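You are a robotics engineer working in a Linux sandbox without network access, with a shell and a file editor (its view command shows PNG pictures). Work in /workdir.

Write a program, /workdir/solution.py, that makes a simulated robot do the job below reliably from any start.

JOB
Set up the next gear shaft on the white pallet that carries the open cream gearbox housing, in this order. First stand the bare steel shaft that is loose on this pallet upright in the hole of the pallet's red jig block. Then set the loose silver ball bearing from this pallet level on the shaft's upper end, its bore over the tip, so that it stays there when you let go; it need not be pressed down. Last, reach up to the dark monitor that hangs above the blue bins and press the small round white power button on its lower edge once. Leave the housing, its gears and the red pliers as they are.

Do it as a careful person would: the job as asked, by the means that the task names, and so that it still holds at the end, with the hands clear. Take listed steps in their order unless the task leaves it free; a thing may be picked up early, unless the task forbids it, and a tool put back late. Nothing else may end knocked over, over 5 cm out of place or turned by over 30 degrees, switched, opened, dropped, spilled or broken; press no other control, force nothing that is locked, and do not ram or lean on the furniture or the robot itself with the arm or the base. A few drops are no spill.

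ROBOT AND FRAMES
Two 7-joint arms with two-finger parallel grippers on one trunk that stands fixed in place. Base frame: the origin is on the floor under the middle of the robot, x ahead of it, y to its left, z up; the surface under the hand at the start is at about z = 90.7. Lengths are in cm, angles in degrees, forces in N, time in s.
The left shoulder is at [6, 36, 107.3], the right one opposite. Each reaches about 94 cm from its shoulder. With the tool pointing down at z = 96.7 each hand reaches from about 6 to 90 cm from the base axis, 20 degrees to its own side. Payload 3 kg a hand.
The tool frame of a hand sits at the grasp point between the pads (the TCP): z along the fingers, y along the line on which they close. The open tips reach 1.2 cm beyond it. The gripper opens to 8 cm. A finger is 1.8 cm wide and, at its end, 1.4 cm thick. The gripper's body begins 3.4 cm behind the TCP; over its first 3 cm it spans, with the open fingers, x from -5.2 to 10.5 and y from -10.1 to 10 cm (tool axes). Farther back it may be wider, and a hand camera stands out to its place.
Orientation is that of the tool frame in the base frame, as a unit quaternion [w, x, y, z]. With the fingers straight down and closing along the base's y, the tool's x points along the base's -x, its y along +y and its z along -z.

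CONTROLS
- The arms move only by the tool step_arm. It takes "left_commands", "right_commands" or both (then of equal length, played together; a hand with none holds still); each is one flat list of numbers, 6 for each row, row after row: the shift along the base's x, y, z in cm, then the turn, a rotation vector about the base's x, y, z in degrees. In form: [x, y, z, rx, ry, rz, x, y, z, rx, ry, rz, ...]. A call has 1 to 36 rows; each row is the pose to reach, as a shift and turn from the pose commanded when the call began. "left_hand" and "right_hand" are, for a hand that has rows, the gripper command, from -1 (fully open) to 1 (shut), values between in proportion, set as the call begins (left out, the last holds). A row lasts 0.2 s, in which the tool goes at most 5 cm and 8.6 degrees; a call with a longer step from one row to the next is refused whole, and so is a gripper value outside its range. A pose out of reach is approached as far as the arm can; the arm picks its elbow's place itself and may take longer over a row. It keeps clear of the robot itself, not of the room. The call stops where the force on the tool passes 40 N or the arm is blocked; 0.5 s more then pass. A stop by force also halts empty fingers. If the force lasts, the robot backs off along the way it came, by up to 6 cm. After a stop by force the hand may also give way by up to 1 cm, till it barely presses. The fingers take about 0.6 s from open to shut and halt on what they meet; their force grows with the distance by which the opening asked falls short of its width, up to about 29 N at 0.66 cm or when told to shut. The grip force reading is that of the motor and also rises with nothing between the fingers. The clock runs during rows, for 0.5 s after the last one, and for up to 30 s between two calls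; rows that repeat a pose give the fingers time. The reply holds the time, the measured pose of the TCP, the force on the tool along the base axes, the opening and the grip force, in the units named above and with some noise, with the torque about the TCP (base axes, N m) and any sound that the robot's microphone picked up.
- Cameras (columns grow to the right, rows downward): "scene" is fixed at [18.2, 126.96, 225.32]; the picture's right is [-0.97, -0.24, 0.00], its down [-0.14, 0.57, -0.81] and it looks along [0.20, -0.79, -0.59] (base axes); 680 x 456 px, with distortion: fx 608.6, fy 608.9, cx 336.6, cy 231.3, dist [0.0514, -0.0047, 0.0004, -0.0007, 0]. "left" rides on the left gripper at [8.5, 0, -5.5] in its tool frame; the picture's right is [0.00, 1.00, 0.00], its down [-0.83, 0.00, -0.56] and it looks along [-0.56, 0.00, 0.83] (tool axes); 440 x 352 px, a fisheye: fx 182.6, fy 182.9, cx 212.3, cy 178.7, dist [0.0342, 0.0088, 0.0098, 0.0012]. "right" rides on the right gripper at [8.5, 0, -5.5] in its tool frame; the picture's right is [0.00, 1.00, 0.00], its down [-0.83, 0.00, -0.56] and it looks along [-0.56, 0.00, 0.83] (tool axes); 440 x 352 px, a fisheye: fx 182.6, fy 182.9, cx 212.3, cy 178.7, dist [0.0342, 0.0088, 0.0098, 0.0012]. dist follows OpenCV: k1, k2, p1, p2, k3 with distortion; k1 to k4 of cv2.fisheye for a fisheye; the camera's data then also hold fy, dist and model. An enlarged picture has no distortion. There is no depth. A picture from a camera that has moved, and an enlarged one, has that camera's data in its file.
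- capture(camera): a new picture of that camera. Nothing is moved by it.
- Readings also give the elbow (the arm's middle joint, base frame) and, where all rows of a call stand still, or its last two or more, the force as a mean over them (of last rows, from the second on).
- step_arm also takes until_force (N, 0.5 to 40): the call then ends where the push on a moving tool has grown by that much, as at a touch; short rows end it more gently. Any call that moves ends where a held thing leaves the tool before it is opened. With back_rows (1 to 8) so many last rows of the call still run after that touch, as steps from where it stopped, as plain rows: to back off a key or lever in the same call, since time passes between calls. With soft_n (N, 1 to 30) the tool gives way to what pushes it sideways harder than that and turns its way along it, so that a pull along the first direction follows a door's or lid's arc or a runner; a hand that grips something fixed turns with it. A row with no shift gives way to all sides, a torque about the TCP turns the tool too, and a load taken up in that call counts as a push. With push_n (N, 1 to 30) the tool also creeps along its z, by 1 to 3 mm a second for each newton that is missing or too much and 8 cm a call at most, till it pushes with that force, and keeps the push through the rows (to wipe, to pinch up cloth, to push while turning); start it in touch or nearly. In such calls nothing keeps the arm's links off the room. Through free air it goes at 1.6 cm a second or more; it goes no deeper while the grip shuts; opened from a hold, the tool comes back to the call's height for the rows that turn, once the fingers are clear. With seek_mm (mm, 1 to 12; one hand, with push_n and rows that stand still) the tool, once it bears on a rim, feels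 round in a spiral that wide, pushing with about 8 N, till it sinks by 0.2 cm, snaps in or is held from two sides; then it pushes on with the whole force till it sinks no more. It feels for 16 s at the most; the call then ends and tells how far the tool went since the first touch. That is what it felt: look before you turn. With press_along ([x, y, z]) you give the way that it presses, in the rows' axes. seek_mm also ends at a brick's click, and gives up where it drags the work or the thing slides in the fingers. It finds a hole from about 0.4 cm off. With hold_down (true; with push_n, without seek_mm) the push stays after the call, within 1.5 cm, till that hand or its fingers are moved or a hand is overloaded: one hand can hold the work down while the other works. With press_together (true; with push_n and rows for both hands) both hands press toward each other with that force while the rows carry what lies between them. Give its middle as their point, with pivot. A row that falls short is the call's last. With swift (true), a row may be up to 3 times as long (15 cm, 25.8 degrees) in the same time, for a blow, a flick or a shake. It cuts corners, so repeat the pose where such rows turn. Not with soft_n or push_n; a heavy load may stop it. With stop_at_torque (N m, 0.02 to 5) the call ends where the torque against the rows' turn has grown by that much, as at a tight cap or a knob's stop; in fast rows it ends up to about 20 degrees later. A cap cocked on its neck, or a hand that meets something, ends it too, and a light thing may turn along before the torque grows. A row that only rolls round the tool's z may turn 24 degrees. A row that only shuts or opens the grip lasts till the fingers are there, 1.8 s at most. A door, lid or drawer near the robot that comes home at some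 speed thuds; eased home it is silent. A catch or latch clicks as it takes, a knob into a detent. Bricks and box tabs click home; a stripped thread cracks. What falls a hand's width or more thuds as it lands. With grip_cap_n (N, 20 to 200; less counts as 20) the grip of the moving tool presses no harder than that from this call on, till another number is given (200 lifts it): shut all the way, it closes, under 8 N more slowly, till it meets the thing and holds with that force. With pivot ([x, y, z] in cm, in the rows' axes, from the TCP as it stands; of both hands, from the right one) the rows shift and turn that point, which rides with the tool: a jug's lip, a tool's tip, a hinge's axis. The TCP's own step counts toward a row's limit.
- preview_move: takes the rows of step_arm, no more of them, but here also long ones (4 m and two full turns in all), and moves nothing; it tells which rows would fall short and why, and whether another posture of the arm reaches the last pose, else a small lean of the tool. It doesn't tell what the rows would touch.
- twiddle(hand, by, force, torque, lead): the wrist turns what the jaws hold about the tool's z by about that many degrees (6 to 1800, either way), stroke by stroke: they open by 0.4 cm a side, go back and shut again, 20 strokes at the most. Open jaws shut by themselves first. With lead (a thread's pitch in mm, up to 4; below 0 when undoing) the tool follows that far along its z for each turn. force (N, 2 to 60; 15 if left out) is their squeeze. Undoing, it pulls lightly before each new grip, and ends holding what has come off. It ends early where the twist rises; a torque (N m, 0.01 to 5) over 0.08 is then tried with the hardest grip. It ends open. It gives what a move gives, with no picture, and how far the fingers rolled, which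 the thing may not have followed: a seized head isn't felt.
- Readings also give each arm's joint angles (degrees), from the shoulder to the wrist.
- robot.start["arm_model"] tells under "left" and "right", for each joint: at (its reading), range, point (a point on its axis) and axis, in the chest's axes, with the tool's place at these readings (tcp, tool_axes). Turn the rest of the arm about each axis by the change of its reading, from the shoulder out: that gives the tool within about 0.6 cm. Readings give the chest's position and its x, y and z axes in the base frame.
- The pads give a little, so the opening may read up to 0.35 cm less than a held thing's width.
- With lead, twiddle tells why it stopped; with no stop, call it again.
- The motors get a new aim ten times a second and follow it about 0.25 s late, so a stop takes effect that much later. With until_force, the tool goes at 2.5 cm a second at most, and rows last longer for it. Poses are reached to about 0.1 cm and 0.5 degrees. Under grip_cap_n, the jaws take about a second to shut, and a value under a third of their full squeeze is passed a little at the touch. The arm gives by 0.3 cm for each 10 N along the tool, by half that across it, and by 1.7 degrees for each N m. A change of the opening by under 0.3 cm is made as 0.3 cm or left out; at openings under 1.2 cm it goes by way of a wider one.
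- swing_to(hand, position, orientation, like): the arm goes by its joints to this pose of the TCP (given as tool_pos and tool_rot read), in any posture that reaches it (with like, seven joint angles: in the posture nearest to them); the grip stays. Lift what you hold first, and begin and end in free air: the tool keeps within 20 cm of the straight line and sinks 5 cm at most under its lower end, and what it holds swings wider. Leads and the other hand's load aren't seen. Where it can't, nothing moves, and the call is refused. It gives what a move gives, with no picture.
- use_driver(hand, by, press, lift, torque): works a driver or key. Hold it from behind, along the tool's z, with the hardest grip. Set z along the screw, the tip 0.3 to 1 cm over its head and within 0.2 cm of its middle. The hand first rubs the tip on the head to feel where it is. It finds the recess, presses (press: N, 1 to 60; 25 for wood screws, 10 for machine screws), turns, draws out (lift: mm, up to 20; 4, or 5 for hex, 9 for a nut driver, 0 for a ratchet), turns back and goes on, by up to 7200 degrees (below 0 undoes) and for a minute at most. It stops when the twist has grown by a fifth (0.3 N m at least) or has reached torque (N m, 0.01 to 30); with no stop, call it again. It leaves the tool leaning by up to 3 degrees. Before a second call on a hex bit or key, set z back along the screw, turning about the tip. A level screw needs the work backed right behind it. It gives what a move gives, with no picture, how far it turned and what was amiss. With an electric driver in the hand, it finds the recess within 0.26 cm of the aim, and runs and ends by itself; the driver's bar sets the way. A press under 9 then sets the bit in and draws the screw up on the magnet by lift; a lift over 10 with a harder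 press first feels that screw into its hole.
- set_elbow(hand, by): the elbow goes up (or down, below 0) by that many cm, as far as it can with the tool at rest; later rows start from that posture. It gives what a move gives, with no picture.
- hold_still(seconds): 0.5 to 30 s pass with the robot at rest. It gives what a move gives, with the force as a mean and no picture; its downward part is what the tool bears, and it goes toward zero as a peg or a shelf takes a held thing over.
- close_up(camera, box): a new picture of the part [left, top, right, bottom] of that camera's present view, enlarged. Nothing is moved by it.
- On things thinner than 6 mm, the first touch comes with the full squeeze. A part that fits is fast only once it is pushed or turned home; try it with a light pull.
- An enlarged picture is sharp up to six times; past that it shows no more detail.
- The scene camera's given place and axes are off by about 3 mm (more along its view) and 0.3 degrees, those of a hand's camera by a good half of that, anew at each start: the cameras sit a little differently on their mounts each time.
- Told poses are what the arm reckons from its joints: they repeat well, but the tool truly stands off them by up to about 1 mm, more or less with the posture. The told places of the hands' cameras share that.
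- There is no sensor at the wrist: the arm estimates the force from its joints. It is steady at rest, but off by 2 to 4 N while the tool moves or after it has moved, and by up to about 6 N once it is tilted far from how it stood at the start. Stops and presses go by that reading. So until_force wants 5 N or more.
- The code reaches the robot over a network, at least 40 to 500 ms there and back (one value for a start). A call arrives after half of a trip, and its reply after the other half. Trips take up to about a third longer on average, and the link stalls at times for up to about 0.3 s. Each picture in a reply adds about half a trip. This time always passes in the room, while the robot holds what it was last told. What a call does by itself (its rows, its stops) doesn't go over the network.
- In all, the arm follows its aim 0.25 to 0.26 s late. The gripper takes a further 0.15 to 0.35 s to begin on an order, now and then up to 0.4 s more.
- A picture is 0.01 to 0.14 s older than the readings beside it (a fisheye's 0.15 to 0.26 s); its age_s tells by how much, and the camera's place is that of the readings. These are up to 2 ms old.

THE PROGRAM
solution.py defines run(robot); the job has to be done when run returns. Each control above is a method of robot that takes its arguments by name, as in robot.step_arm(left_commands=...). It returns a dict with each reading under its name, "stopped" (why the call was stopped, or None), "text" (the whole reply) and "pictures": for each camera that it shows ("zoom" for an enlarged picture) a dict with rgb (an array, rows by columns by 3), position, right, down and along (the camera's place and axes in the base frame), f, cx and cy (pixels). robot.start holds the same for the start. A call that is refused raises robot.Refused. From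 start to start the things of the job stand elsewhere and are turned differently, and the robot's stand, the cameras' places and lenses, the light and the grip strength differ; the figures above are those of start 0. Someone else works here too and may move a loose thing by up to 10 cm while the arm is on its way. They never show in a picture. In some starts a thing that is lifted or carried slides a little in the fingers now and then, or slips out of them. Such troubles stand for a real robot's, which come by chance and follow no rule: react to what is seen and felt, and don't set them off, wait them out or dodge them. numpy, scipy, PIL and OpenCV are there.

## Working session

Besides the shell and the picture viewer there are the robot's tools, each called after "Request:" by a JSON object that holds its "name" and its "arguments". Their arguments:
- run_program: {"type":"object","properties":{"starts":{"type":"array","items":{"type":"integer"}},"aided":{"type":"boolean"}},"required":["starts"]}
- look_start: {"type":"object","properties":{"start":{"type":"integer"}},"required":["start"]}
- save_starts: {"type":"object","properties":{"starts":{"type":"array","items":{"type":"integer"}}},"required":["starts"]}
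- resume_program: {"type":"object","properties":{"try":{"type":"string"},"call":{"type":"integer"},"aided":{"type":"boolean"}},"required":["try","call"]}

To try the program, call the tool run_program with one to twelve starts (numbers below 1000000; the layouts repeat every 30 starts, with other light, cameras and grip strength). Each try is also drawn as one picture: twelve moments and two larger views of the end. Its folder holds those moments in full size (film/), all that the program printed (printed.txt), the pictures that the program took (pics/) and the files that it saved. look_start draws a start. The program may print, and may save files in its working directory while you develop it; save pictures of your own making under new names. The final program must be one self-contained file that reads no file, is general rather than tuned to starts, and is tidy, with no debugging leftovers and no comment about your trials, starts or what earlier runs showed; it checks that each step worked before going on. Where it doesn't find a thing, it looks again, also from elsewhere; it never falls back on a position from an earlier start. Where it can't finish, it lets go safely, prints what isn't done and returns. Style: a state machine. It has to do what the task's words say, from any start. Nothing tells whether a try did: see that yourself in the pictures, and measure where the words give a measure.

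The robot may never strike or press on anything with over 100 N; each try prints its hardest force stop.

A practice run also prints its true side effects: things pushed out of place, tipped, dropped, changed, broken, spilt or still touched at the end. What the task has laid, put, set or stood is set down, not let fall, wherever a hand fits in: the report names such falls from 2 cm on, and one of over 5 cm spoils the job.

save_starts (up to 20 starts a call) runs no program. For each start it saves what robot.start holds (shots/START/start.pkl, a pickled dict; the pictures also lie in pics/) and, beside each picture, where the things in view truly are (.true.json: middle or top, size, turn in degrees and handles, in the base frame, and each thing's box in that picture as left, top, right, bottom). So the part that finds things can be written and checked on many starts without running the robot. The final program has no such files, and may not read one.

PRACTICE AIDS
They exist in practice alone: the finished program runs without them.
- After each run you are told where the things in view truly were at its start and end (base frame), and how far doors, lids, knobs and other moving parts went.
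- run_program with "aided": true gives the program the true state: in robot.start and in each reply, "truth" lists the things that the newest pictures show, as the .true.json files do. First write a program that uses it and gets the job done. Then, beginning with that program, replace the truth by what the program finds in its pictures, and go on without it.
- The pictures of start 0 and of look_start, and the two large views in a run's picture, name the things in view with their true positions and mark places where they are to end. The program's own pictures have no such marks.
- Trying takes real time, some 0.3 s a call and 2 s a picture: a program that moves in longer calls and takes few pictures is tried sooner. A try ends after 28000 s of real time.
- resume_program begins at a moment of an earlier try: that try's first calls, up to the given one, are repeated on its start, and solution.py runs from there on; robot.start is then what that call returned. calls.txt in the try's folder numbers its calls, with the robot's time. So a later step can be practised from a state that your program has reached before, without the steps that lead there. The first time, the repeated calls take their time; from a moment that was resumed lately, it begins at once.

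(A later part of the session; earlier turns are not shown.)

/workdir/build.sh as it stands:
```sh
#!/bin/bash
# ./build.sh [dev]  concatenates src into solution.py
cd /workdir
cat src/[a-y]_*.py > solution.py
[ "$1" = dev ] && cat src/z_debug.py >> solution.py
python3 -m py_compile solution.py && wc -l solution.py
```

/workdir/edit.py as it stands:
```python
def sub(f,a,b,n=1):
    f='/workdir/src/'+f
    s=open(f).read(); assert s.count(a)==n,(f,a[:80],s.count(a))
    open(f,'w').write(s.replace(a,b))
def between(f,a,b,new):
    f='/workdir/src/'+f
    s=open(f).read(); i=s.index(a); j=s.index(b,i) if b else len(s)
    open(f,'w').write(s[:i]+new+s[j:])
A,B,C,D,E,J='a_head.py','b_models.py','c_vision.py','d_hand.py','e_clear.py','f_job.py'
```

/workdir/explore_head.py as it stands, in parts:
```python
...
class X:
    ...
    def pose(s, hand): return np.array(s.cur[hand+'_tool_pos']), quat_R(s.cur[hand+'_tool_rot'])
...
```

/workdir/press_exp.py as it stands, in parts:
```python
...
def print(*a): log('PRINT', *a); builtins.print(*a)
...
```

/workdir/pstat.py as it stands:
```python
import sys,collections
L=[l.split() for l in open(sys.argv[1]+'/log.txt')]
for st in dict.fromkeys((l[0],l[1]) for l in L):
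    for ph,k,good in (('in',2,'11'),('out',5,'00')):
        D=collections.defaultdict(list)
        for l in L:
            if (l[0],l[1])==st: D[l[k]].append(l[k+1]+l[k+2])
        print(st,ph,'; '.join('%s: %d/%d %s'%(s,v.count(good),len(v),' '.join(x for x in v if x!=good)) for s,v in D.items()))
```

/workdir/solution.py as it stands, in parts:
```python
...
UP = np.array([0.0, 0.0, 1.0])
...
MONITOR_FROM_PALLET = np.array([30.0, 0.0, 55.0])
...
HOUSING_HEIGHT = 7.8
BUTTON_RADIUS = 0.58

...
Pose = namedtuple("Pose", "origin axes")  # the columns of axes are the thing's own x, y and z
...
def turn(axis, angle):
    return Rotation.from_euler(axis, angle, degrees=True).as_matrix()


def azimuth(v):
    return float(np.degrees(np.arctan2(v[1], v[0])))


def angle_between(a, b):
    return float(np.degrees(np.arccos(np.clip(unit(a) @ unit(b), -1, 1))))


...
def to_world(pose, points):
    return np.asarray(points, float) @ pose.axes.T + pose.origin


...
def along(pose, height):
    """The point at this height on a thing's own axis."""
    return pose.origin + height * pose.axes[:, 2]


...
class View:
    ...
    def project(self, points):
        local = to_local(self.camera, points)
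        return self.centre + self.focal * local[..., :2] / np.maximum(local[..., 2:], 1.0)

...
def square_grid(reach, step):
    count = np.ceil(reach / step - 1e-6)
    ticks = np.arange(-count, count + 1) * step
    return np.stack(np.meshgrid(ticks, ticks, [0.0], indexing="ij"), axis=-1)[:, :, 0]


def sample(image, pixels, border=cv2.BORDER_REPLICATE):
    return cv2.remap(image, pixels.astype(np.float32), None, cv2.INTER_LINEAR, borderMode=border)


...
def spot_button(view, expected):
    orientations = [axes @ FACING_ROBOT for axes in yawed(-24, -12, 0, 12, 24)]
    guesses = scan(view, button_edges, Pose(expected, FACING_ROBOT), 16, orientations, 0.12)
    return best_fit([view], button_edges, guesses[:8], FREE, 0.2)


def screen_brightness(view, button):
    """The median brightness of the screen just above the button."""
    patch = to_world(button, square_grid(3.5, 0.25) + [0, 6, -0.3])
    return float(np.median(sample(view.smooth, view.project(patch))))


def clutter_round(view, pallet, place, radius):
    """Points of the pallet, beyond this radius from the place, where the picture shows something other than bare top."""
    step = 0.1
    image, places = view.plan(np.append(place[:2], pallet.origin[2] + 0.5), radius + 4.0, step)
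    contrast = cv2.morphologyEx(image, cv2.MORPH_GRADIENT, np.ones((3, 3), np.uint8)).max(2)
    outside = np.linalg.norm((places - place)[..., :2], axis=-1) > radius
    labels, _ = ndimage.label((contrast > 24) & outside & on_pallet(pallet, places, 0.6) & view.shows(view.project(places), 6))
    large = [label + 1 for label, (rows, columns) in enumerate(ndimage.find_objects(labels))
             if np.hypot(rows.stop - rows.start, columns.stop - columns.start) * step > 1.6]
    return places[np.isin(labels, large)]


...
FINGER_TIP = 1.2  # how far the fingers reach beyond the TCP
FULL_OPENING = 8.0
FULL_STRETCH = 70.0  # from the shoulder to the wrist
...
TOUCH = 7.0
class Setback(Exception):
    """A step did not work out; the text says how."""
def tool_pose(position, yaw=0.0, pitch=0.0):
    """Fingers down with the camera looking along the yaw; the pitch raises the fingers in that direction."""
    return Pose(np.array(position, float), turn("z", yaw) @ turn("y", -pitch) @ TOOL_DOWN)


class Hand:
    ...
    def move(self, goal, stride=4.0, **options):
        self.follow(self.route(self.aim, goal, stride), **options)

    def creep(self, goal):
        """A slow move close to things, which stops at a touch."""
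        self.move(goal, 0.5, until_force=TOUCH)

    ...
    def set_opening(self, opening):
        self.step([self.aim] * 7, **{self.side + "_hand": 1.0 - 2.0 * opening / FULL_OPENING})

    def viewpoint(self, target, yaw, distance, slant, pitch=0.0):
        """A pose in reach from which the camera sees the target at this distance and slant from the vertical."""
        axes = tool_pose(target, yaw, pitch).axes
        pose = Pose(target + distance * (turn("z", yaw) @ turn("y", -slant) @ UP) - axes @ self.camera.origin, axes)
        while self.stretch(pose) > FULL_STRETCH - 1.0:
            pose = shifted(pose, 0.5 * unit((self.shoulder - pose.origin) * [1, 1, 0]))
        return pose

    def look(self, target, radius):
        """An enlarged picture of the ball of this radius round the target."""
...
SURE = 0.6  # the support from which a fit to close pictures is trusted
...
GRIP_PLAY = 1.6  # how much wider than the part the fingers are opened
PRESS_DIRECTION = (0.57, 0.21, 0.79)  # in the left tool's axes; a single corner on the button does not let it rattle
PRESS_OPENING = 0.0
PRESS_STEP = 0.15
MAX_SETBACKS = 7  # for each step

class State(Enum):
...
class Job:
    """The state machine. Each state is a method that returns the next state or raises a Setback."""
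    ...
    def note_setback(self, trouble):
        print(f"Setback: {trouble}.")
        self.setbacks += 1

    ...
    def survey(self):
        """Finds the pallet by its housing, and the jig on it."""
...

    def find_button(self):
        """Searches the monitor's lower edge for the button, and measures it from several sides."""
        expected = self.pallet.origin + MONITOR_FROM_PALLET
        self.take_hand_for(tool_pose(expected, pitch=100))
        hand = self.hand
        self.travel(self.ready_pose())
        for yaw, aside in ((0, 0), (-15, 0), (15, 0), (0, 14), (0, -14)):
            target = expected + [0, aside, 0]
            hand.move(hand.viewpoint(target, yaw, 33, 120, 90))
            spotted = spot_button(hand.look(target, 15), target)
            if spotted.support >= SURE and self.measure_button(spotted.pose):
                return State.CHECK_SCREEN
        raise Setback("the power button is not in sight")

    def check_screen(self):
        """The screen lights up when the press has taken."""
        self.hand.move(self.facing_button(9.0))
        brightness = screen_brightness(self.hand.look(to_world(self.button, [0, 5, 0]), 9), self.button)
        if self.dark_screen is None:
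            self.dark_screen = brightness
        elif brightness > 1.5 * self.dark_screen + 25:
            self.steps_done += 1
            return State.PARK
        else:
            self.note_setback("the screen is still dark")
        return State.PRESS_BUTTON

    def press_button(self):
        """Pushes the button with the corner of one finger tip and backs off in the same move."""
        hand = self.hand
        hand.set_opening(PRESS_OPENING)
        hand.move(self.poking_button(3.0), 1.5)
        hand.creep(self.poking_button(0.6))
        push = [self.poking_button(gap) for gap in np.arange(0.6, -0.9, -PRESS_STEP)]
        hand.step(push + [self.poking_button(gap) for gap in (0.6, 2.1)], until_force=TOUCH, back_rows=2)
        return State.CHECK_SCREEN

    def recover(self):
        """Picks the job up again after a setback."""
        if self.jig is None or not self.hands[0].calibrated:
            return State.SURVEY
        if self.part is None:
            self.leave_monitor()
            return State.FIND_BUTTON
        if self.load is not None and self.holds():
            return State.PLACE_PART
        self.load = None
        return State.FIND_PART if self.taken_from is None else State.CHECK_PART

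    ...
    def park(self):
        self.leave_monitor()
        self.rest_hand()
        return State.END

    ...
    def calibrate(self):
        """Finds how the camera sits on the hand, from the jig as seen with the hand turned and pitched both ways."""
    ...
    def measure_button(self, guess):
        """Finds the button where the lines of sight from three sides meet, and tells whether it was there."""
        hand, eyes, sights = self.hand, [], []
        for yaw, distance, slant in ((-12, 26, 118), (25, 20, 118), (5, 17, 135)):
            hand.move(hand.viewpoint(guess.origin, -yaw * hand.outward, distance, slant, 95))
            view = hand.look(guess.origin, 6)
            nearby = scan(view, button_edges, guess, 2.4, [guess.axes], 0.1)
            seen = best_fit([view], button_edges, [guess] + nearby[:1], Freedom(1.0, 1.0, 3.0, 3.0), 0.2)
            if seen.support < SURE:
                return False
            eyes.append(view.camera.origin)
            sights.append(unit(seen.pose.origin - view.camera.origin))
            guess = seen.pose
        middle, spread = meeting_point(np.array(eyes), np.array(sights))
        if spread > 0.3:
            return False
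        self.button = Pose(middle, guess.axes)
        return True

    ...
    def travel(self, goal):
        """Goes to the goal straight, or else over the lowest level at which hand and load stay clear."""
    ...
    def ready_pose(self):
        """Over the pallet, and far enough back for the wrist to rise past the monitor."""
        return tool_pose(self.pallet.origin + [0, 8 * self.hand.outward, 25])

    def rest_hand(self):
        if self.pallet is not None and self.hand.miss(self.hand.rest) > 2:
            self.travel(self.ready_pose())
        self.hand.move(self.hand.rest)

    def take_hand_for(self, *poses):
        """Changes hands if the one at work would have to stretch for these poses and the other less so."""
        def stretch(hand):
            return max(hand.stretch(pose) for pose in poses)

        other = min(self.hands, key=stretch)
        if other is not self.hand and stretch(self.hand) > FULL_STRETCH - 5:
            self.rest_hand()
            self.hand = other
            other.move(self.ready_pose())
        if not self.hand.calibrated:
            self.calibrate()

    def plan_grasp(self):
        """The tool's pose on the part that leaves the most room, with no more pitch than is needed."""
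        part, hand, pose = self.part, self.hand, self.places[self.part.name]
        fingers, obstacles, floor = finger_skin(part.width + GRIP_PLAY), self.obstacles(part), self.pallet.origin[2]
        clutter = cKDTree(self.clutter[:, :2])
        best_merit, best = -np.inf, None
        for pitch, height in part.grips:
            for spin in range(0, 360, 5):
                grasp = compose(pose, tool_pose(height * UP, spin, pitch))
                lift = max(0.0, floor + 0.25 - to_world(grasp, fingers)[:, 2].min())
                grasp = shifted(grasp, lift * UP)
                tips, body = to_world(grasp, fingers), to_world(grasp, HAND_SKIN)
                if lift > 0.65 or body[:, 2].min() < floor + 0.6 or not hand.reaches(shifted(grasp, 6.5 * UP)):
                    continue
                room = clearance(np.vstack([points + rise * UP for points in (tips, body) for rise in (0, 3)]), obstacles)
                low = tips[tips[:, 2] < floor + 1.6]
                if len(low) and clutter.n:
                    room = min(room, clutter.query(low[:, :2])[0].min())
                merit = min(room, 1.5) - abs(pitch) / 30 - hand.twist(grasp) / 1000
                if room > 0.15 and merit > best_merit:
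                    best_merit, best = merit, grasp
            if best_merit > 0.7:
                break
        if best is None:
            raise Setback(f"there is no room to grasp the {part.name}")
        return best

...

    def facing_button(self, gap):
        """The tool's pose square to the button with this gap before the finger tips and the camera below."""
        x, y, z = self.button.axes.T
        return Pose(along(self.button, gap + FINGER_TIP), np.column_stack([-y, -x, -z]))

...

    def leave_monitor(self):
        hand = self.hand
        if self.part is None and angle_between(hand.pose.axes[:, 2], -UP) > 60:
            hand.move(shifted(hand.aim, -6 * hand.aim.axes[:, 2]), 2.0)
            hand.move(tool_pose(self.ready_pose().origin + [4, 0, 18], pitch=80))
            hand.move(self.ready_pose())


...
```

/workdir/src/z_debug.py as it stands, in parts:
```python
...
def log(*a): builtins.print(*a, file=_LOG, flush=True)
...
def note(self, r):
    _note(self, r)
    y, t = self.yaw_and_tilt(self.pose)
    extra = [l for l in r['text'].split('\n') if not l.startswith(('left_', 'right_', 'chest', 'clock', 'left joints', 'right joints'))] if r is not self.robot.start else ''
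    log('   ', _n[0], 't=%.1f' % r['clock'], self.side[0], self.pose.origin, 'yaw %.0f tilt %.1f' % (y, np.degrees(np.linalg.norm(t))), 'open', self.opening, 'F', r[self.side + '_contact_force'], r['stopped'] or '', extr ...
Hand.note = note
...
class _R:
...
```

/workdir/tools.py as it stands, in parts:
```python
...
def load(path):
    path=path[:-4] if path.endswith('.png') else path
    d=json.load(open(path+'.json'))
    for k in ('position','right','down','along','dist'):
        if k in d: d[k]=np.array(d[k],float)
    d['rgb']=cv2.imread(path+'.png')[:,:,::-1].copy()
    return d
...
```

```bash
cd /workdir && grep -h "BUTTON\|button_edges" runs/018_*/log.txt | cut -c1-200; python3 - <<'EOF'
import json,glob
s=set()
for f in sorted(glob.glob('shots/*/pics/000_scene.true.json')):
    T=json.load(open(f))
    T=T if isinstance(T,list) else T.get('things',T)
    for t in T:
        if 'button' in t['name'] or 'monitor' in t['name']: s.add(json.dumps({k:v for k,v in t.items() if k not in('box','centre','top','middle')}))
print(*s,sep='\n')
EOF
```

```text
      fit05 button_edges 1 (array([ 76.75,  -2.32, 146.52]), 'lean 97.5') support 0.98  
      fit06 button_edges 1 (array([ 76.1 ,  -2.23, 146.19]), 'lean 96.2') support 0.98  
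      fit07 button_edges 1 (array([ 76.04,  -2.65, 146.1 ]), 'lean 94.9') support 0.93  
      fit08 button_edges 1 (array([ 76.18,  -2.48, 145.93]), 'lean 96.2') support 0.93  
BUTTON [ 76.74  -2.37 146.51] [-0.97  0.2  -0.11] right
      fit05 button_edges 1 (array([ 76.45,  -2.72, 146.39]), 'lean 95.6') support 0.93  
      fit06 button_edges 1 (array([ 75.89,  -2.53, 146.13]), 'lean 94.0') support 0.99  
      fit07 button_edges 1 (array([ 76.04,  -3.1 , 146.17]), 'lean 93.0') support 0.95  
      fit08 button_edges 1 (array([ 76.13,  -2.9 , 145.99]), 'lean 95.7') support 0.94  
BUTTON [ 76.83  -2.77 146.65] [-0.97  0.21 -0.1 ] right
      fit05 button_edges 1 (array([ 81.7 ,  -2.73, 146.57]), 'lean 94.5') support 0.99  
      fit06 button_edges 1 (array([ 80.99,  -2.52, 146.18]), 'lean 94.3') support 0.99  
      fit07 button_edges 1 (array([ 81.26,  -2.99, 146.32]), 'lean 94.1') support 0.94  
      fit08 button_edges 1 (array([ 81.34,  -2.8 , 146.2 ]), 'lean 96.9') support 0.94  
BUTTON [ 81.86  -2.73 146.67] [-0.97  0.21 -0.12] right
      fit06 button_edges 1 (array([ 76.69,   2.28, 146.53]), 'lean 95.1') support 1.00  
      fit07 button_edges 1 (array([ 76.17,   2.17, 146.28]), 'lean 94.7') support 0.99  
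      fit08 button_edges 1 (array([ 76.19,   2.66, 146.2 ]), 'lean 92.5') support 0.92  
      fit09 button_edges 1 (array([ 76.18,   2.39, 145.99]), 'lean 95.9') support 0.99  
BUTTON [ 76.91   2.33 146.67] [-0.98  0.18 -0.1 ] left
{"name": "green acknowledge button", "handles": [[93.4, 26.6, 111.1]], "moves": "slides", "axis": [0.0, -1.0, 0.0], "now": -0.0, "shut_open": [0.0, 0.3]}
{"name": "green acknowledge button", "handles": [[83.4, 31.6, 111.1]], "moves": "slides", "axis": [0.0, -1.0, 0.0], "now": -0.0, "shut_open": [0.0, 0.3]}
{"name": "monitor power button", "handles": [[76.8, -2.7, 146.6]], "moves": "slides", "axis": [0.97, -0.21, 0.15], "now": -0.0, "shut_open": [0.0, 0.2]}
{"name": "monitor power button", "handles": [[71.8, -7.7, 146.6]], "moves": "slides", "axis": [0.97, -0.21, 0.15], "now": -0.0, "shut_open": [0.0, 0.2]}
{"name": "green acknowledge button", "handles": [[88.5, 26.6, 111.1]], "moves": "slides", "axis": [0.0, -1.0, 0.0], "now": -0.0, "shut_open": [0.0, 0.3]}
{"name": "green acknowledge button", "handles": [[88.5, 21.6, 111.1]], "moves": "slides", "axis": [0.0, -1.0, 0.0], "now": -0.0, "shut_open": [0.0, 0.3]}
```

```bash
cd /workdir && cat > /tmp/e.py <<'EOF'
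exec(open('/workdir/edit.py').read())
sub(A,"BUTTON_RADIUS = 0.58","BUTTON_RADIUS = 0.6")
between(J,"PRESS_DIRECTION =","MAX_SETBACKS","")
between(J,"    def find_button(self):","    def recover(self):",'''    def find_button(self):
        """Searches the monitor's lower edge for the button, and measures it from several sides."""
        self.change_hand(self.hands[0])
        hand = self.hand
        self.travel(self.ready_pose())
        hand.set_opening(FULL_OPENING)
        for yaw, aside in ((0, 0), (-15, 0), (15, 0), (0, 14), (0, -14)):
            target = self.pallet.origin + MONITOR_FROM_PALLET + [0, aside, 0]
            hand.move(hand.viewpoint(target, yaw, 33, 112, MONITOR_PITCH))
            spotted = spot_button(hand.look(target, 15), target)
            if spotted.support >= SURE and self.measure_button(spotted.pose):
                return State.CHECK_SCREEN
        raise Setback("the power button is not in sight")

    def check_screen(self):
        """The screen lights up when the press has taken."""
        hand, screen = self.hand, to_world(self.button, [0, 6, -0.3])
        hand.move(hand.viewpoint(screen, 0, 24, 108, MONITOR_PITCH))
        brightness = median_brightness(hand.look(screen, 9), Pose(screen, self.button.axes), 3.5)
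        if self.dark_screen is None:
            self.dark_screen = brightness
        elif brightness > 1.5 * self.dark_screen + 25:
            self.steps_done += 1
            return State.PARK
        else:
            self.note_setback("the screen is still dark")
        return State.PRESS_BUTTON

    def press_button(self):
        """Pushes the button and backs off in the same move."""
        hand = self.hand
        hand.move(self.poking_pose(8.0))
        hand.move(self.poking_pose(3.0), 1.5)
        hand.creep(self.poking_pose(0.6))
        gaps = [*np.arange(0.6, -0.9, -0.15), 0.6, 2.1]
        hand.step([self.poking_pose(gap) for gap in gaps], until_force=TOUCH, back_rows=2)
        hand.move(self.poking_pose(8.0))
        return State.CHECK_SCREEN

''')
sub(J,"MAX_SETBACKS = 7","MONITOR_PITCH = 80.0  # with the fingers raised much more, the arm drops its elbow towards the pallet\nMAX_SETBACKS = 7")
sub(J,"((-12, 26, 118), (25, 20, 118), (5, 17, 135))","((-12, 26, 114), (25, 20, 114), (5, 18, 130))")
sub(J,"hand.viewpoint(guess.origin, -yaw * hand.outward, distance, slant, 95)","hand.viewpoint(guess.origin, yaw, distance, slant, MONITOR_PITCH)")
between(J,"    def take_hand_for(","    def plan_grasp(",'''    def change_hand(self, hand):
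        if hand is not self.hand:
            self.rest_hand()
            self.hand = hand
            hand.move(self.ready_pose())
        if not hand.calibrated:
            self.calibrate()

    def take_hand_for(self, *poses):
        """Changes hands if the one at work would have to stretch for these poses and the other less so."""
        def stretch(hand):
            return max(hand.stretch(pose) for pose in poses)

        self.change_hand(min(self.hands, key=stretch) if stretch(self.hand) > FULL_STRETCH - 5 else self.hand)

''')
between(J,"    def facing_button(","    def leave_monitor(",'''    def poking_pose(self, gap):
        """The right tool's pose with one corner of an open finger this far before the button.

        The tool is slanted both ways, since a flat finger tip makes the button rattle and switch twice.
        """
        axes = tool_pose(self.button.origin, azimuth(-self.button.axes[:, 2]) + 16, 66).axes @ turn("z", 50)
        return Pose(along(self.button, gap) - axes @ [-0.85, FULL_OPENING / 2 + 1.35, FINGER_TIP], axes)

''')
sub(J,"angle_between(hand.pose.axes[:, 2], -UP) > 60:","angle_between(hand.pose.axes[:, 2], -UP) > 50:")
sub(J,"tool_pose(self.ready_pose().origin + [4, 0, 18], pitch=80)","tool_pose(self.ready_pose().origin + [4, 0, 18], pitch=60)")
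between(C,"def screen_brightness(","def clutter_round(",'''def median_brightness(view, plane, reach):
    return float(np.median(sample(view.smooth, view.project(to_world(plane, square_grid(reach, 0.25))))))


''')
sub('z_debug.py',"'F', r[self.side + '_contact_force'], r['stopped']","'F', r[self.side + '_contact_force'], 'elbow', np.round(r[self.side + '_elbow']).astype(int), 'q', np.round(r[self.side + '_joint angles']).astype(int), r['stopped']")
EOF
python3 /tmp/e.py && ./build.sh dev && cat > press_tail.py <<'EOF'

def run(robot):
    job=Job(_R(robot)); job.survey(); job.steps_done=2; job.find_button(); hand=job.hand
    log('BUTTON',job.button.origin,job.button.axes[:,2],hand.side)
    job.check_screen(); dark=job.dark_screen; log('DARK',dark); state=False; b0=job.button; rng=np.random.default_rng(int(dark*100))
    for rep in range(25):
        job.button=Pose(to_world(b0,rng.normal(0,0.07,3)),b0.axes)
        clicks=[0]; st=hand.step
        def step(*a,**k):
            st(*a,**k); clicks[0]+=hand.said.count('click')
        hand.step=step
        job.press_button(); del hand.step
        job.dark_screen=None; job.check_screen(); b=job.dark_screen; new=b>1.5*dark+25
        log('PRESS',clicks[0],int(new!=state),'%.0f'%b); state=new
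    job.park()
EOF
cat press_tail.py >> solution.py
python3 - <<'EOF'
import json,glob
for s in range(30):
    for f in glob.glob('/workdir/shots/%d/pics/000_scene.true.json'%s):
        T=json.load(open(f)); T=T if isinstance(T,list) else T.get('things',T)
        print(s,[(t['name'][:9],t.get('centre',t.get('top'))[:2]) for t in T if t['name'] in('steel shaft',"near jig's hole",'ball bearing') or 'housing' in t['name']][:5])
EOF
```

```text
1183 solution.py
0 [('steel sha', [52.9, -10.8]), ("near jig'", [49.5, -0.2]), ('ball bear', [52.5, 12.6])]
1 [('steel sha', [62.0, -17.0]), ("near jig'", [60.8, -2.1]), ('ball bear', [62.0, 7.9])]
2 [('steel sha', [49.6, -9.2]), ("near jig'", [57.8, -3.8]), ('ball bear', [58.9, 7.5])]
3 [('steel sha', [50.8, -13.1]), ("near jig'", [61.3, -6.1]), ('ball bear', [59.6, 9.6])]
4 [('steel sha', [62.7, -14.4]), ("near jig'", [57.2, -1.1]), ('ball bear', [63.7, 10.0])]
5 [('steel sha', [57.6, -10.7]), ("near jig'", [64.7, 1.7]), ('ball bear', [64.0, 14.4])]
6 [('steel sha', [69.9, -13.5]), ("near jig'", [61.5, -5.1]), ('ball bear', [67.4, 4.7])]
7 [('steel sha', [54.6, -0.8]), ("near jig'", [64.5, -0.1]), ('ball bear', [63.3, 14.0])]
8 [('steel sha', [64.8, -3.9]), ("near jig'", [56.8, -1.4]), ('ball bear', [60.5, 8.8])]
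9 [('steel sha', [55.0, -13.6]), ("near jig'", [60.2, -3.1]), ('ball bear', [58.4, 7.6])]
10 [('steel sha', [45.1, -15.4]), ("near jig'", [56.7, -16.4]), ('ball bear', [56.1, 4.6])]
11 [('steel sha', [55.7, -15.8]), ("near jig'", [57.2, -1.1]), ('ball bear', [61.5, 10.5])]
12 [('steel sha', [62.8, -16.6]), ("near jig'", [60.3, -7.1]), ('ball bear', [57.7, 3.5]), ('gearbox h', [61.5, 59.1])]
13 [('steel sha', [64.6, -14.6]), ("near jig'", [65.9, -5.3]), ('ball bear', [67.6, 7.0])]
14 [('steel sha', [61.2, -9.2]), ("near jig'", [66.2, 1.5]), ('ball bear', [66.9, 11.3])]
15 [('steel sha', [52.1, -13.7]), ("near jig'", [57.2, -6.1]), ('ball bear', [60.6, 9.5])]
16 [('steel sha', [56.1, -10.6]), ("near jig'", [60.1, -1.8]), ('ball bear', [63.3, 9.8])]
17 [('steel sha', [63.5, -8.2]), ("near jig'", [65.6, 0.9]), ('ball bear', [65.3, 13.0])]
18 [('steel sha', [68.4, -9.8]), ("near jig'", [62.2, -1.1]), ('ball bear', [63.2, 6.9])]
19 [('steel sha', [51.2, -20.9]), ("near jig'", [60.4, -11.6]), ('ball bear', [57.6, -0.6])]
20 [('steel sha', [55.1, -10.6]), ("near jig'", [52.2, 3.9]), ('ball bear', [57.7, 12.7])]
21 [('steel sha', [66.1, -9.3]), ("near jig'", [62.2, 3.9]), ('ball bear', [67.3, 14.4])]
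22 [('steel sha', [53.1, -11.3]), ("near jig'", [58.8, 0.9]), ('ball bear', [57.7, 14.0])]
23 [('steel sha', [52.5, -16.0]), ("near jig'", [59.7, -4.1]), ('ball bear', [62.3, 12.2])]
24 [('steel sha', [54.9, -11.6]), ("near jig'", [57.0, -0.7]), ('ball bear', [57.8, 13.9])]
25 [('steel sha', [55.7, -11.5]), ("near jig'", [54.3, -2.8]), ('ball bear', [52.7, 13.2])]
26 [('steel sha', [55.2, -8.3]), ("near jig'", [57.2, -1.1]), ('ball bear', [61.4, 9.8])]
27 [('steel sha', [49.8, -11.3]), ("near jig'", [61.5, -3.4]), ('ball bear', [58.8, 9.2])]
28 [('steel sha', [50.7, -7.7]), ("near jig'", [61.5, -3.4]), ('ball bear', [63.7, 7.7])]
29 [('steel sha', [49.3, -2.9]), ("near jig'", [53.5, -12.4]), ('ball bear', [63.4, 11.1])]
```

Request:
{"name": "run_program", "arguments": {"starts": [7,10,19], "aided": true}}

```text
start 7: the program ran to its end; ended at 529 s after 205 calls; force stops 0; side effects: none; picture: runs/019_start7/film.png
truly, at the start (base frame, cm): steel shaft middle [54.6, -0.8, 97.4], turned -155.0 degrees; near jig's hole top [64.5, -0.1, 92.8], turned 166.0 degrees; ball bearing middle [63.3, 14.0, 92.7], turned -143.0 degrees; mouth of the shaft's upper journal top [54.6, -0.8, 101.9], turned -155.0 degrees; oil bottle cap middle [88.2, -22.2, 130.2], turned -180.0 degrees; oil bottle middle [88.2, -22.2, 126.3], turned -180.0 degrees; 5 mm hex driver bit middle [89.4, 23.1, 108.2], turned -180.0 degrees; thumb screw middle [66.5, 64.3, 100.8], turned 180.0 degrees; pliers handle middle [51.9, 17.0, 92.6], turned to 30.0 degrees (shut 0.0, open 38.0); gearbox cover middle [46.4, -66.8, 102.9], turned -180.0 degrees; parts bin middle [99.4, -36.0, 129.4], turned -180.0 degrees; track roller middle [68.6, -34.2, 88.0], turned to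 0.0 degrees (shut 0.0, open 360.0); track roller middle [68.6, -38.7, 88.0], turned to 0.0 degrees (shut 0.0, open 360.0); cross screwdriver middle [77.0, 48.0, 93.5], turned -172.0 degrees; track roller middle [68.6, -29.6, 88.0], turned to 0.0 degrees (shut 0.0, open 360.0); track roller middle [68.6, 29.5, 88.0], turned to 0.0 degrees (shut 0.0, open 360.0)
truly, at the end (base frame, cm): steel shaft middle [54.6, -0.8, 97.4], turned -155.0 degrees; near jig's hole top [64.5, -0.1, 92.8], turned 166.0 degrees; ball bearing middle [63.3, 14.0, 92.7], turned -143.0 degrees; mouth of the shaft's upper journal top [54.6, -0.8, 101.9], turned -155.0 degrees; monitor power button middle [82.0, 2.3, 146.6], slid to -0.0 (shut 0.0, open 0.2); track roller middle [36.0, -38.7, 88.0], turned to 0.0 degrees (shut 0.0, open 360.0); gearbox cover middle [46.4, -66.8, 102.9], turned -180.0 degrees; track roller middle [36.0, -34.2, 88.0], turned to 0.0 degrees (shut 0.0, open 360.0); track roller middle [36.0, -43.3, 88.0], turned to 0.0 degrees (shut 0.0, open 360.0); track roller middle [36.0, -29.6, 88.0], turned to 0.0 degrees (shut 0.0, open 360.0); track roller middle [36.0, 29.5, 88.0], turned to 0.0 degrees (shut 0.0, open 360.0); track roller middle [36.0, -47.8, 88.0], turned to 0.0 degrees (shut 0.0, open 360.0); pliers handle middle [51.9, 17.0, 92.6], turned to 30.0 degrees (shut 0.0, open 38.0); track roller middle [36.0, -25.1, 88.0], turned to 0.0 degrees (shut 0.0, open 360.0); track roller middle [36.0, 25.0, 88.0], turned to 0.0 degrees (shut 0.0, open 360.0); track roller middle [36.0, -52.4, 88.0], turned to -0.0 degrees (shut 0.0, open 360.0)
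truly, parts that move: pliers handle turns from 0 (shut) to 38 (open) degrees: 30 at the start, 30 to 30 on the way, 30 at the end; track roller turns from 0 (shut) to 360 (open) degrees: 0 at the start, 0 to 0 on the way, 0 at the end; track roller turns from 0 (shut) to 360 (open) degrees: 0 at the start, 0 to 0 on the way, 0 at the end; track roller turns from 0 (shut) to 360 (open) degrees: 0 at the start, 0 to 0 on the way, 0 at the end; track roller turns from 0 (shut) to 360 (open) degrees: 0 at the start, 0 to 0 on the way, 0 at the end; track roller turns from 0 (shut) to 360 (open) degrees: 0 at the start, 0 to 0 on the way, 0 at the end; track roller turns from 0 (shut) to 360 (open) degrees: 0 at the start, 0 to 0 on the way, 0 at the end; track roller turns from 0 (shut) to 360 (open) degrees: 0 at the start, 0 to 0 on the way, 0 at the end

start 10: the program ran to its end; ended at 529 s after 207 calls; force stops 0; side effects: none; picture: runs/019_start10/film.png
truly, at the start (base frame, cm): steel shaft middle [45.1, -15.4, 97.4], turned 119.0 degrees; near jig's hole top [56.7, -16.4, 92.8], turned -2.0 degrees; ball bearing middle [56.1, 4.6, 92.7], turned 121.0 degrees; mouth of the shaft's upper journal top [45.1, -15.4, 101.9], turned 119.0 degrees; monitor power button middle [72.0, -7.7, 146.6], slid to -0.0 (shut 0.0, open 0.2); oil bottle middle [78.2, -32.2, 126.3], turned -180.0 degrees; nut middle [84.7, -25.0, 124.7], turned 165.0 degrees; nut middle [84.8, -22.5, 124.7], turned 142.0 degrees; nut middle [84.8, -20.3, 124.7], turned 119.0 degrees; circlip middle [87.9, -44.2, 124.4], turned 170.0 degrees; nut middle [87.2, -25.1, 124.7], turned 73.0 degrees; nut middle [84.5, -18.2, 124.7], turned 96.0 degrees; nut middle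 [87.0, -22.7, 124.7], turned 50.0 degrees; circlip middle [87.8, -48.2, 124.4], turned 100.0 degrees; parts bin middle [86.9, -21.5, 129.4], turned 180.0 degrees; nut middle [87.1, -20.3, 124.7], turned 27.0 degrees
truly, at the end (base frame, cm): steel shaft middle [45.1, -15.4, 97.4], turned 119.0 degrees; near jig's hole top [56.7, -16.4, 92.8], turned -2.0 degrees; ball bearing middle [56.1, 4.6, 92.7], turned 121.0 degrees; mouth of the shaft's upper journal top [45.1, -15.4, 101.9], turned 119.0 degrees; monitor power button middle [72.0, -7.7, 146.6], slid to -0.0 (shut 0.0, open 0.2); thumb screw middle [56.5, 54.3, 100.8], turned 180.0 degrees; input shaft middle [34.9, -14.3, 99.8], turned to -0.0 degrees (shut 0.0, open 360.0); small gear assembly middle [34.5, -14.3, 99.8], turned -180.0 degrees; gearbox cover middle [56.5, 64.1, 102.9], turned 180.0 degrees; oil bottle middle [78.2, -32.2, 126.3], turned -180.0 degrees; oil bottle cap middle [78.2, -32.2, 130.2], turned -180.0 degrees; track roller middle [58.6, -39.6, 88.0], turned to 0.0 degrees (shut 0.0, open 360.0); track roller middle [58.6, -35.1, 88.0], turned to 0.0 degrees (shut 0.0, open 360.0); track roller middle [58.6, -44.2, 88.0], turned to 0.0 degrees (shut 0.0, open 360.0); finished output shaft middle [56.4, 65.5, 99.8], turned to 0.0 degrees (shut 0.0, open 360.0); cross screwdriver middle [67.0, 38.0, 93.5], turned -172.0 degrees
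truly, parts that move: monitor power button slides from 0 (shut) to 2 (open) mm: -0 at the start, -0 to -0 on the way, -0 at the end; input shaft turns from 0 (shut) to 360 (open) degrees: -0 at the start, -0 to -0 on the way, -0 at the end; track roller turns from 0 (shut) to 360 (open) degrees: 0 at the start, 0 to 0 on the way, 0 at the end; track roller turns from 0 (shut) to 360 (open) degrees: 0 at the start, 0 to 0 on the way, 0 at the end; track roller turns from 0 (shut) to 360 (open) degrees: 0 at the start, 0 to 0 on the way, 0 at the end; track roller turns from 0 (shut) to 360 (open) degrees: 0 at the start, 0 to 0 on the way, 0 at the end; press ram slides from 0 (shut) to 61 (open) mm: -0 at the start, -0 to -0 on the way, -0 at the end; track roller turns from 0 (shut) to 360 (open) degrees: 0 at the start, 0 to 0 on the way, 0 at the end

start 19: the program ran to its end; ended at 469 s after 207 calls; force stops 0; side effects: none; picture: runs/019_start19/film.png
truly, at the start (base frame, cm): steel shaft middle [51.2, -20.9, 97.4], turned -14.0 degrees; near jig's hole top [60.4, -11.6, 92.8], turned -2.0 degrees; ball bearing middle [57.6, -0.6, 92.7], turned -130.0 degrees; mouth of the shaft's upper journal top [51.2, -20.9, 101.9], turned -14.0 degrees; thumb screw middle [61.5, 54.3, 100.8], turned 180.0 degrees; parts bin middle [91.9, -21.5, 129.4], turned 180.0 degrees; parts bin middle [94.4, -46.0, 129.4], turned -180.0 degrees; green acknowledge button middle [88.5, 21.4, 111.1], slid to -0.0 (shut 0.0, open 0.3); gearbox cover middle [61.5, 64.1, 102.9], turned 180.0 degrees; cross screwdriver middle [72.0, 38.0, 93.5], turned -172.0 degrees; input shaft middle [39.9, -14.3, 99.8], turned to -0.0 degrees (shut 0.0, open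 360.0); small gear assembly middle [39.5, -14.3, 99.8], turned -180.0 degrees; 5 mm hex driver bit middle [84.4, 13.1, 108.2], turned -180.0 degrees; press ram middle [97.5, 46.5, 121.4], slid to -0.0 (shut 0.0, open 6.1); finished output shaft middle [61.4, 65.5, 99.8], turned to 0.0 degrees (shut 0.0, open 360.0); track roller middle [63.6, -35.1, 88.0], turned to 0.0 degrees (shut 0.0, open 360.0)
truly, at the end (base frame, cm): steel shaft middle [51.2, -20.9, 97.4], turned -14.0 degrees; near jig's hole top [60.4, -11.6, 92.8], turned -2.0 degrees; ball bearing middle [57.6, -0.6, 92.7], turned -130.0 degrees; mouth of the shaft's upper journal top [51.2, -20.9, 101.9], turned -14.0 degrees; monitor power button middle [77.0, -7.7, 146.6], slid to -0.0 (shut 0.0, open 0.2); thumb screw middle [61.5, 54.3, 100.8], turned 180.0 degrees; input shaft middle [39.9, -14.3, 99.8], turned to -0.0 degrees (shut 0.0, open 360.0); small gear assembly middle [39.5, -14.3, 99.8], turned -180.0 degrees; track roller middle [31.0, -39.6, 88.0], turned to 0.0 degrees (shut 0.0, open 360.0); track roller middle [31.0, -35.1, 88.0], turned to 0.0 degrees (shut 0.0, open 360.0); track roller middle [31.0, -44.2, 88.0], turned to 0.0 degrees (shut 0.0, open 360.0); track roller middle [31.0, -30.5, 88.0], turned to 0.0 degrees (shut 0.0, open 360.0); gearbox cover middle [61.5, 64.1, 102.9], turned 180.0 degrees; track roller middle [31.0, -48.7, 88.0], turned to 0.0 degrees (shut 0.0, open 360.0); large gear assembly middle [39.5, -7.7, 99.8], turned -180.0 degrees; output shaft middle [39.4, -7.7, 99.8], turned to 0.0 degrees (shut 0.0, open 360.0)
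truly, parts that move: green acknowledge button slides from 0 (shut) to 3 (open) mm: -0 at the start, -0 to -0 on the way, -0 at the end; input shaft turns from 0 (shut) to 360 (open) degrees: -0 at the start, -0 to -0 on the way, -0 at the end; press ram slides from 0 (shut) to 61 (open) mm: -0 at the start, -0 to -0 on the way, -0 at the end; finished output shaft turns from 0 (shut) to 360 (open) degrees: 0 at the start, 0 to 0 on the way, 0 at the end; track roller turns from 0 (shut) to 360 (open) degrees: 0 at the start, 0 to 0 on the way, 0 at the end; track roller turns from 0 (shut) to 360 (open) degrees: 0 at the start, 0 to 0 on the way, 0 at the end; track roller turns from 0 (shut) to 360 (open) degrees: 0 at the start, 0 to 0 on the way, 0 at the end; track roller turns from 0 (shut) to 360 (open) degrees: 0 at the start, 0 to 0 on the way, 0 at the end
```

```bash
cd /workdir && for s in 7 10 19; do echo == $s; grep "BUTTON\|DARK\|PRINT" runs/019_start$s/log.txt | grep -v STATE; grep PRESS runs/019_start$s/log.txt | awk '{printf "%s/%s/%s ",$2,$3,$4}'; echo; done; sed -n '/STATE find_button/,/PRESS/p' runs/019_start7/log.txt | grep -v TRUTH | cut -c1-200;  sed -n '/STATE find_button/,/PRESS/p' runs/019_start10/log.txt | grep  " t=" | sed 's/open.*elbow//' | cut -c1-160; tail -7 runs/019_start10/log.txt | sed 's/open.*elbow//'| cut -c1-160
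```

```text
== 7
BUTTON [ 81.81   2.35 146.65] [-0.97  0.22 -0.13] right
DARK 76.37649536132812
1/1/254 1/1/77 1/1/242 1/1/73 1/1/254 1/1/75 1/1/254 1/1/76 1/1/232 2/0/253 1/1/73 1/1/241 1/1/77 1/0/72 1/1/224 1/1/76 1/1/246 1/1/69 1/1/254 1/1/83 1/1/247 1/1/78 1/1/254 1/1/77 1/1/254 
== 10
BUTTON [ 71.86  -7.78 146.73] [-0.96  0.26 -0.12] right
DARK 83.20372772216797
1/1/255 1/1/76 1/0/83 1/1/255 2/0/255 1/1/82 1/1/255 1/1/90 2/1/255 1/0/255 1/1/81 1/1/248 1/1/92 1/1/255 2/0/255 1/1/80 2/1/255 1/1/84 1/1/255 1/1/81 1/1/255 1/1/82 1/1/255 1/1/86 1/1/255 
== 19
BUTTON [ 77.08  -7.63 146.74] [-0.97  0.23 -0.12] right
DARK 81.08531188964844
1/1/254 1/1/80 1/1/254 1/1/74 1/1/248 1/1/86 1/1/254 1/1/89 1/1/254 1/1/86 1/0/87 1/1/254 1/1/79 1/1/254 1/1/85 1/1/254 1/1/80 1/1/254 1/1/82 1/1/254 1/1/85 1/1/254 1/1/84 1/1/236 1/1/82 
STATE find_button None
    13 t=30.9 r [ 52.1   -3.65 116.98] yaw -0 tilt 0.2 open 8.0 F [1.2, 1.1, -1.5] elbow [ 13 -31 139] q [  4   0  31 104   0  76  35]  
    14 t=32.2 r [ 52.1   -3.63 116.98] yaw 0 tilt 0.2 open 8.0 F [1.3, 1.0, -1.8] elbow [ 13 -31 139] q [  4   0  31 104   0  76  35]  
    15 t=34.4 r [ 52.1   -3.63 116.98] yaw 0 tilt 0.2 open 8.0 F [1.2, 1.0, -1.8] elbow [ 13 -31 139] q [  4   0  31 104   0  76  35]  
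    16 t=38.0 r [ 58.41   4.32 142.11] yaw -0 tilt 80.1 open 8.0 F [-0.6, -2.3, 1.8] elbow [  9 -30 139] q [ -3  -6  45  98 -75  41  85]  
    17 look
      fit05 button_edges 1 (array([ 81.61,   2.39, 146.56]), 'lean 92.4') support 0.87  
    18 t=43.2 r [ 65.13   5.83 143.43] yaw -12 tilt 80.1 open 8.0 F [-0.7, -2.1, 2.2] elbow [ 20 -28 136] q [  4  18  53  76 -92  68  83]  
    19 look
      fit06 button_edges 1 (array([ 81.26,   2.47, 146.39]), 'lean 92.7') support 0.95  
    20 t=46.1 r [ 70.95  -2.31 145.71] yaw 25 tilt 80.1 open 8.0 F [-0.1, -1.1, 1.1] elbow [ 20 -36 137] q [-30  16  63  85 -58  10  44]  
    21 look
      fit07 button_edges 1 (array([ 81.38,   2.16, 146.46]), 'lean 94.0') support 0.90  
    22 t=48.5 r [ 74.53   1.52 142.38] yaw 5 tilt 80.0 open 8.0 F [-0.5, -1.7, 2.9] elbow [ 24 -31 134] q [ -3  22  45  72 -86  36  73]  
    23 look
      fit08 button_edges 1 (array([ 81.43,   2.3 , 146.34]), 'lean 97.5') support 0.91  
BUTTON [ 81.81   2.35 146.65] [-0.97  0.22 -0.13] right
STATE check_screen None
    24 t=51.0 r [ 65.36   2.1  152.62] yaw -0 tilt 80.0 open 8.0 F [0.3, -2.7, 1.1] elbow [ 18 -30 137] q [ -2  11  48  72 -74  49  66]  
    25 look
DARK 76.37649536132812
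STATE press_button None
    26 t=55.9 r [ 71.14   1.23 141.82] yaw -47 tilt 65.8 open 8.0 F [0.2, -3.2, 0.4] elbow [ 21 -31 136] q [ -5  18  49  74 -65  47 109]  
    27 t=57.9 r [ 75.97   0.13 142.47] yaw -47 tilt 65.7 open 8.0 F [-0.5, -1.5, 0.7] elbow [ 26 -30 133] q [  1  27  46  61 -67  49 103]  
    28 t=60.0 r [ 78.27  -0.42 142.81] yaw -47 tilt 65.8 open 8.0 F [-0.5, -1.5, -0.1] elbow [ 27 -28 131] q [  4  33  45  53 -68  51  99]  
    29 t=63.8 r [ 76.37  -0.02 142.53] yaw -47 tilt 66.0 open 8.0 F [-0.3, -2.1, 0.8] elbow [ 26 -30 132] q [  2  28  45  60 -66  49 102]  ['a touch in row 9; it went on from row 11', 'heard: click']
    30 t=65.3 r [ 71.14   1.29 141.82] yaw -47 tilt 66.0 open 8.0 F [-0.3, -1.7, -0.2] elbow [ 21 -31 136] q [ -3  17  46  74 -64  46 109]  
STATE check_screen None
    31 t=69.7 r [ 65.22   2.21 152.58] yaw -0 tilt 80.0 open 8.0 F [1.8, -3.6, 1.5] elbow [ 17 -30 137] q [  0  10  45  72 -73  48  66]  
    32 look
PRESS 1 1 254
    13 t=32.3 r [ 42.11 -13.74 117.09] yaw -0 tilt 0.2  [ -2 -34 139] q [  6 -27  22 129  10  76  23]  
    14 t=33.2 r [ 42.11 -13.73 117.1 ] yaw 0 tilt 0.2  [ -2 -34 139] q [  6 -27  22 129  10  76  23]  
    15 t=35.4 r [ 42.11 -13.73 117.1 ] yaw 0 tilt 0.2  [ -2 -34 139] q [  6 -27  22 129  10  76  23]  
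    16 t=38.9 r [ 48.42  -5.78 142.13] yaw 0 tilt 80.2  [-10 -24 133] q [-22 -48  43 129 -17  14  49]  
    18 t=44.1 r [ 49.24   0.42 142.13] yaw -15 tilt 79.9  [ -8 -17 130] q [-38 -52  59 113 -16  35  60]  
    20 t=48.9 r [ 55.16  -4.25 143.49] yaw -12 tilt 79.9  [ -4 -18 133] q [-42 -45  58 113 -18  26  56]  
    22 t=51.8 r [ 60.76 -12.36 145.58] yaw 25 tilt 80.0  [  5 -37 140] q [ 30 -18  -5 119   4  -1  -5]  
    24 t=54.2 r [ 64.39  -8.63 142.23] yaw 5 tilt 80.0  [  5 -25 138] q [-45 -22  58 111 -35   4  54]  
    26 t=56.6 r [ 55.34  -8.23 152.67] yaw 0 tilt 80.2  [ -1 -27 138] q [-24 -30  41 106 -24  23  44]  
    28 t=61.5 r [ 61.19  -8.56 141.94] yaw -49 tilt 65.9  [  2 -26 138] q [-34 -25  52 110 -11  24  83]  
    29 t=63.4 r [ 66.    -9.95 142.6 ] yaw -49 tilt 65.9  [  7 -27 139] q [-44 -16  60 102 -18  25  85]  
    30 t=65.6 r [ 68.3  -10.49 142.92] yaw -49 tilt 65.9  [ 10 -29 139] q [-51 -11  68  97 -23  26  88]  
    31 t=68.9 r [ 66.26  -9.93 142.62] yaw -49 tilt 66.0  [  8 -27 139] q [-44 -16  61 101 -18  25  85]  ['a touch in row 8; it went on from row 11', 'heard: cl
    32 t=70.5 r [ 61.24  -8.67 141.92] yaw -49 tilt 65.9  [  2 -26 138] q [-34 -25  52 110 -11  24  83]  
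    33 t=75.0 r [ 55.28  -8.23 152.58] yaw 0 tilt 80.2  [ -1 -27 138] q [-23 -30  41 107 -25  22  44]  
PRESS 1 1 255
STATE park None
    203 t=519.8 r [ 49.3  -8.1 153.6] yaw -0 tilt 80.0  [ -6 -29 137] q [-12 -36  33 111 -26  28  46]  
    204 t=522.0 r [ 46.13 -13.65 135.01] yaw -0 tilt 59.9  [-11 -34 135] q [  4 -45  23 138 -17  31  39]  
    205 t=525.0 r [ 42.13 -13.6  117.04] yaw 0 tilt 0.1  [  0 -36 139] q [ 16 -25  13 129   6  76  27]  
    206 t=526.3 r [ 42.11 -13.81 117.05] yaw 0 tilt 0.1  [  0 -36 139] q [ 16 -25  13 129   6  76  26]  
    207 t=528.8 r [ 43.97 -38.09 121.25] yaw 0 tilt 0.1  [ -4 -38 138] q [  6 -33  -7 129  -4  83   1]  
```

```bash
cd /workdir && python3 pstat.py runs/017_start10; grep -n "PRINT\|button_edges" runs/019_start10/log.txt | head; ls runs/019_start10/*.jpg; grep -h -A1 "touch in row" runs/019_start*/log.txt | grep -o "touch in row [0-9]*" | sort | uniq -c; cat runs/019_start10/calls.txt | head -3; ls -la --time-style=full-iso runs/019_start10/pics | sed -n '4p;20p;21p;22p;23p;$p'
```

```text
('20', '-15') in 0.04: 10/12 10 20; 0.15: 12/12 ; 0.5: 11/12 20; 1.15: 7/12 20 41 20 20 21
('20', '-15') out 0.04: 11/12 01; 0.3: 10/12 10 01; 1.2: 12/12 ; 4: 12/12 
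('0', '0') in 0.04: 5/12 21 20 30 31 21 20 20; 0.15: 4/12 20 40 31 40 30 20 20 20; 0.5: 1/12 31 20 20 20 20 20 20 20 20 20 20; 1.15: 0/12 20 40 41 20 31 20 31 31 20 31 31 20
('0', '0') out 0.04: 8/12 31 41 01 10; 0.3: 9/12 01 41 11; 1.2: 11/12 01; 4: 10/12 01 10
('35', '-15') in 0.04: 12/12 ; 0.15: 11/12 20; 0.5: 10/12 00 21; 1.15: 12/12 
('35', '-15') out 0.04: 12/12 ; 0.3: 12/12 ; 1.2: 12/12 ; 4: 12/12 
32:      fit05 button_edges 1 (array([ 71.56,  -7.73, 146.6 ]), 'lean 92.5') support 0.59  
35:      fit06 button_edges 1 (array([ 71.64,  -7.72, 146.67]), 'lean 92.0') support 0.86  
38:      fit07 button_edges 1 (array([ 71.04,  -7.58, 146.36]), 'lean 92.4') support 1.00  
41:      fit08 button_edges 1 (array([ 71.26,  -8.04, 146.42]), 'lean 94.7') support 0.91  
44:      fit09 button_edges 1 (array([ 71.27,  -7.87, 146.27]), 'lean 97.0') support 0.94  
runs/019_start10/fit01_housing.jpg
runs/019_start10/fit02_pallet.jpg
runs/019_start10/fit03_jig.jpg
runs/019_start10/fit04_jig.jpg
runs/019_start10/fit05_button.jpg
runs/019_start10/fit06_button.jpg
runs/019_start10/fit07_button.jpg
runs/019_start10/fit08_button.jpg
runs/019_start10/fit09_button.jpg
      4 touch in row 10
      5 touch in row 6
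     21 touch in row 7
     30 touch in row 8
     15 touch in row 9
1 2.0 s step_arm
2 4.2 s step_arm
3 7.3 s step_arm
-rw-r--r-- 1 agent agent    269 1970-01-01 00:00:00.000000000 +0000 000_left.json
-rw-r--r-- 1 agent agent    193 1970-01-01 00:00:00.000000000 +0000 023_zoom.json
-rw-r--r-- 1 agent agent 193037 1970-01-01 00:00:00.000000000 +0000 023_zoom.png
-rw-r--r-- 1 agent agent    195 1970-01-01 00:00:00.000000000 +0000 026_zoom.json
-rw-r--r-- 1 agent agent 197021 1970-01-01 00:00:00.000000000 +0000 026_zoom.png
-rw-r--r-- 1 agent agent 174836 1970-01-01 00:00:00.000000000 +0000 245_zoom.png
```

```bash
cd /workdir && python3 - <<'EOF'
import cv2,numpy as np
R='runs/019_start10/'
ims=[cv2.imread(R+f) for f in ('fit05_button.jpg','fit07_button.jpg','pics/029_zoom.png' )]
import glob
fs=sorted(glob.glob(R+'pics/*_zoom.png')); print(fs[:16])
ims=[cv2.imread(R+'fit05_button.jpg'),cv2.imread(R+'fit09_button.jpg'),cv2.imread(fs[10]),cv2.imread(fs[11])]
cv2.imwrite('view/a.png',np.hstack([cv2.resize(i,(440,440)) for i in ims]))
EOF
```

```text
['runs/019_start10/pics/005_zoom.png', 'runs/019_start10/pics/008_zoom.png', 'runs/019_start10/pics/011_zoom.png', 'runs/019_start10/pics/013_zoom.png', 'runs/019_start10/pics/016_zoom.png', 'runs/019_start10/pics/023_zoom.png', 'runs/019_start10/pics/026_zoom.png', 'runs/019_start10/pics/028_zoom.png', 'runs/019_start10/pics/031_zoom.png', 'runs/019_start10/pics/034_zoom.png', 'runs/019_start10/pics/036_zoom.png', 'runs/019_start10/pics/046_zoom.png', 'runs/019_start10/pics/056_zoom.png', 'runs/019_start10/pics/066_zoom.png', 'runs/019_start10/pics/075_zoom.png', 'runs/019_start10/pics/084_zoom.png'][ WARN:0@0.012] global loadsave.cpp:275 findDecoder imread_('runs/019_start10/pics/029_zoom.png'): can't open/read file: check file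 path/integrity
```

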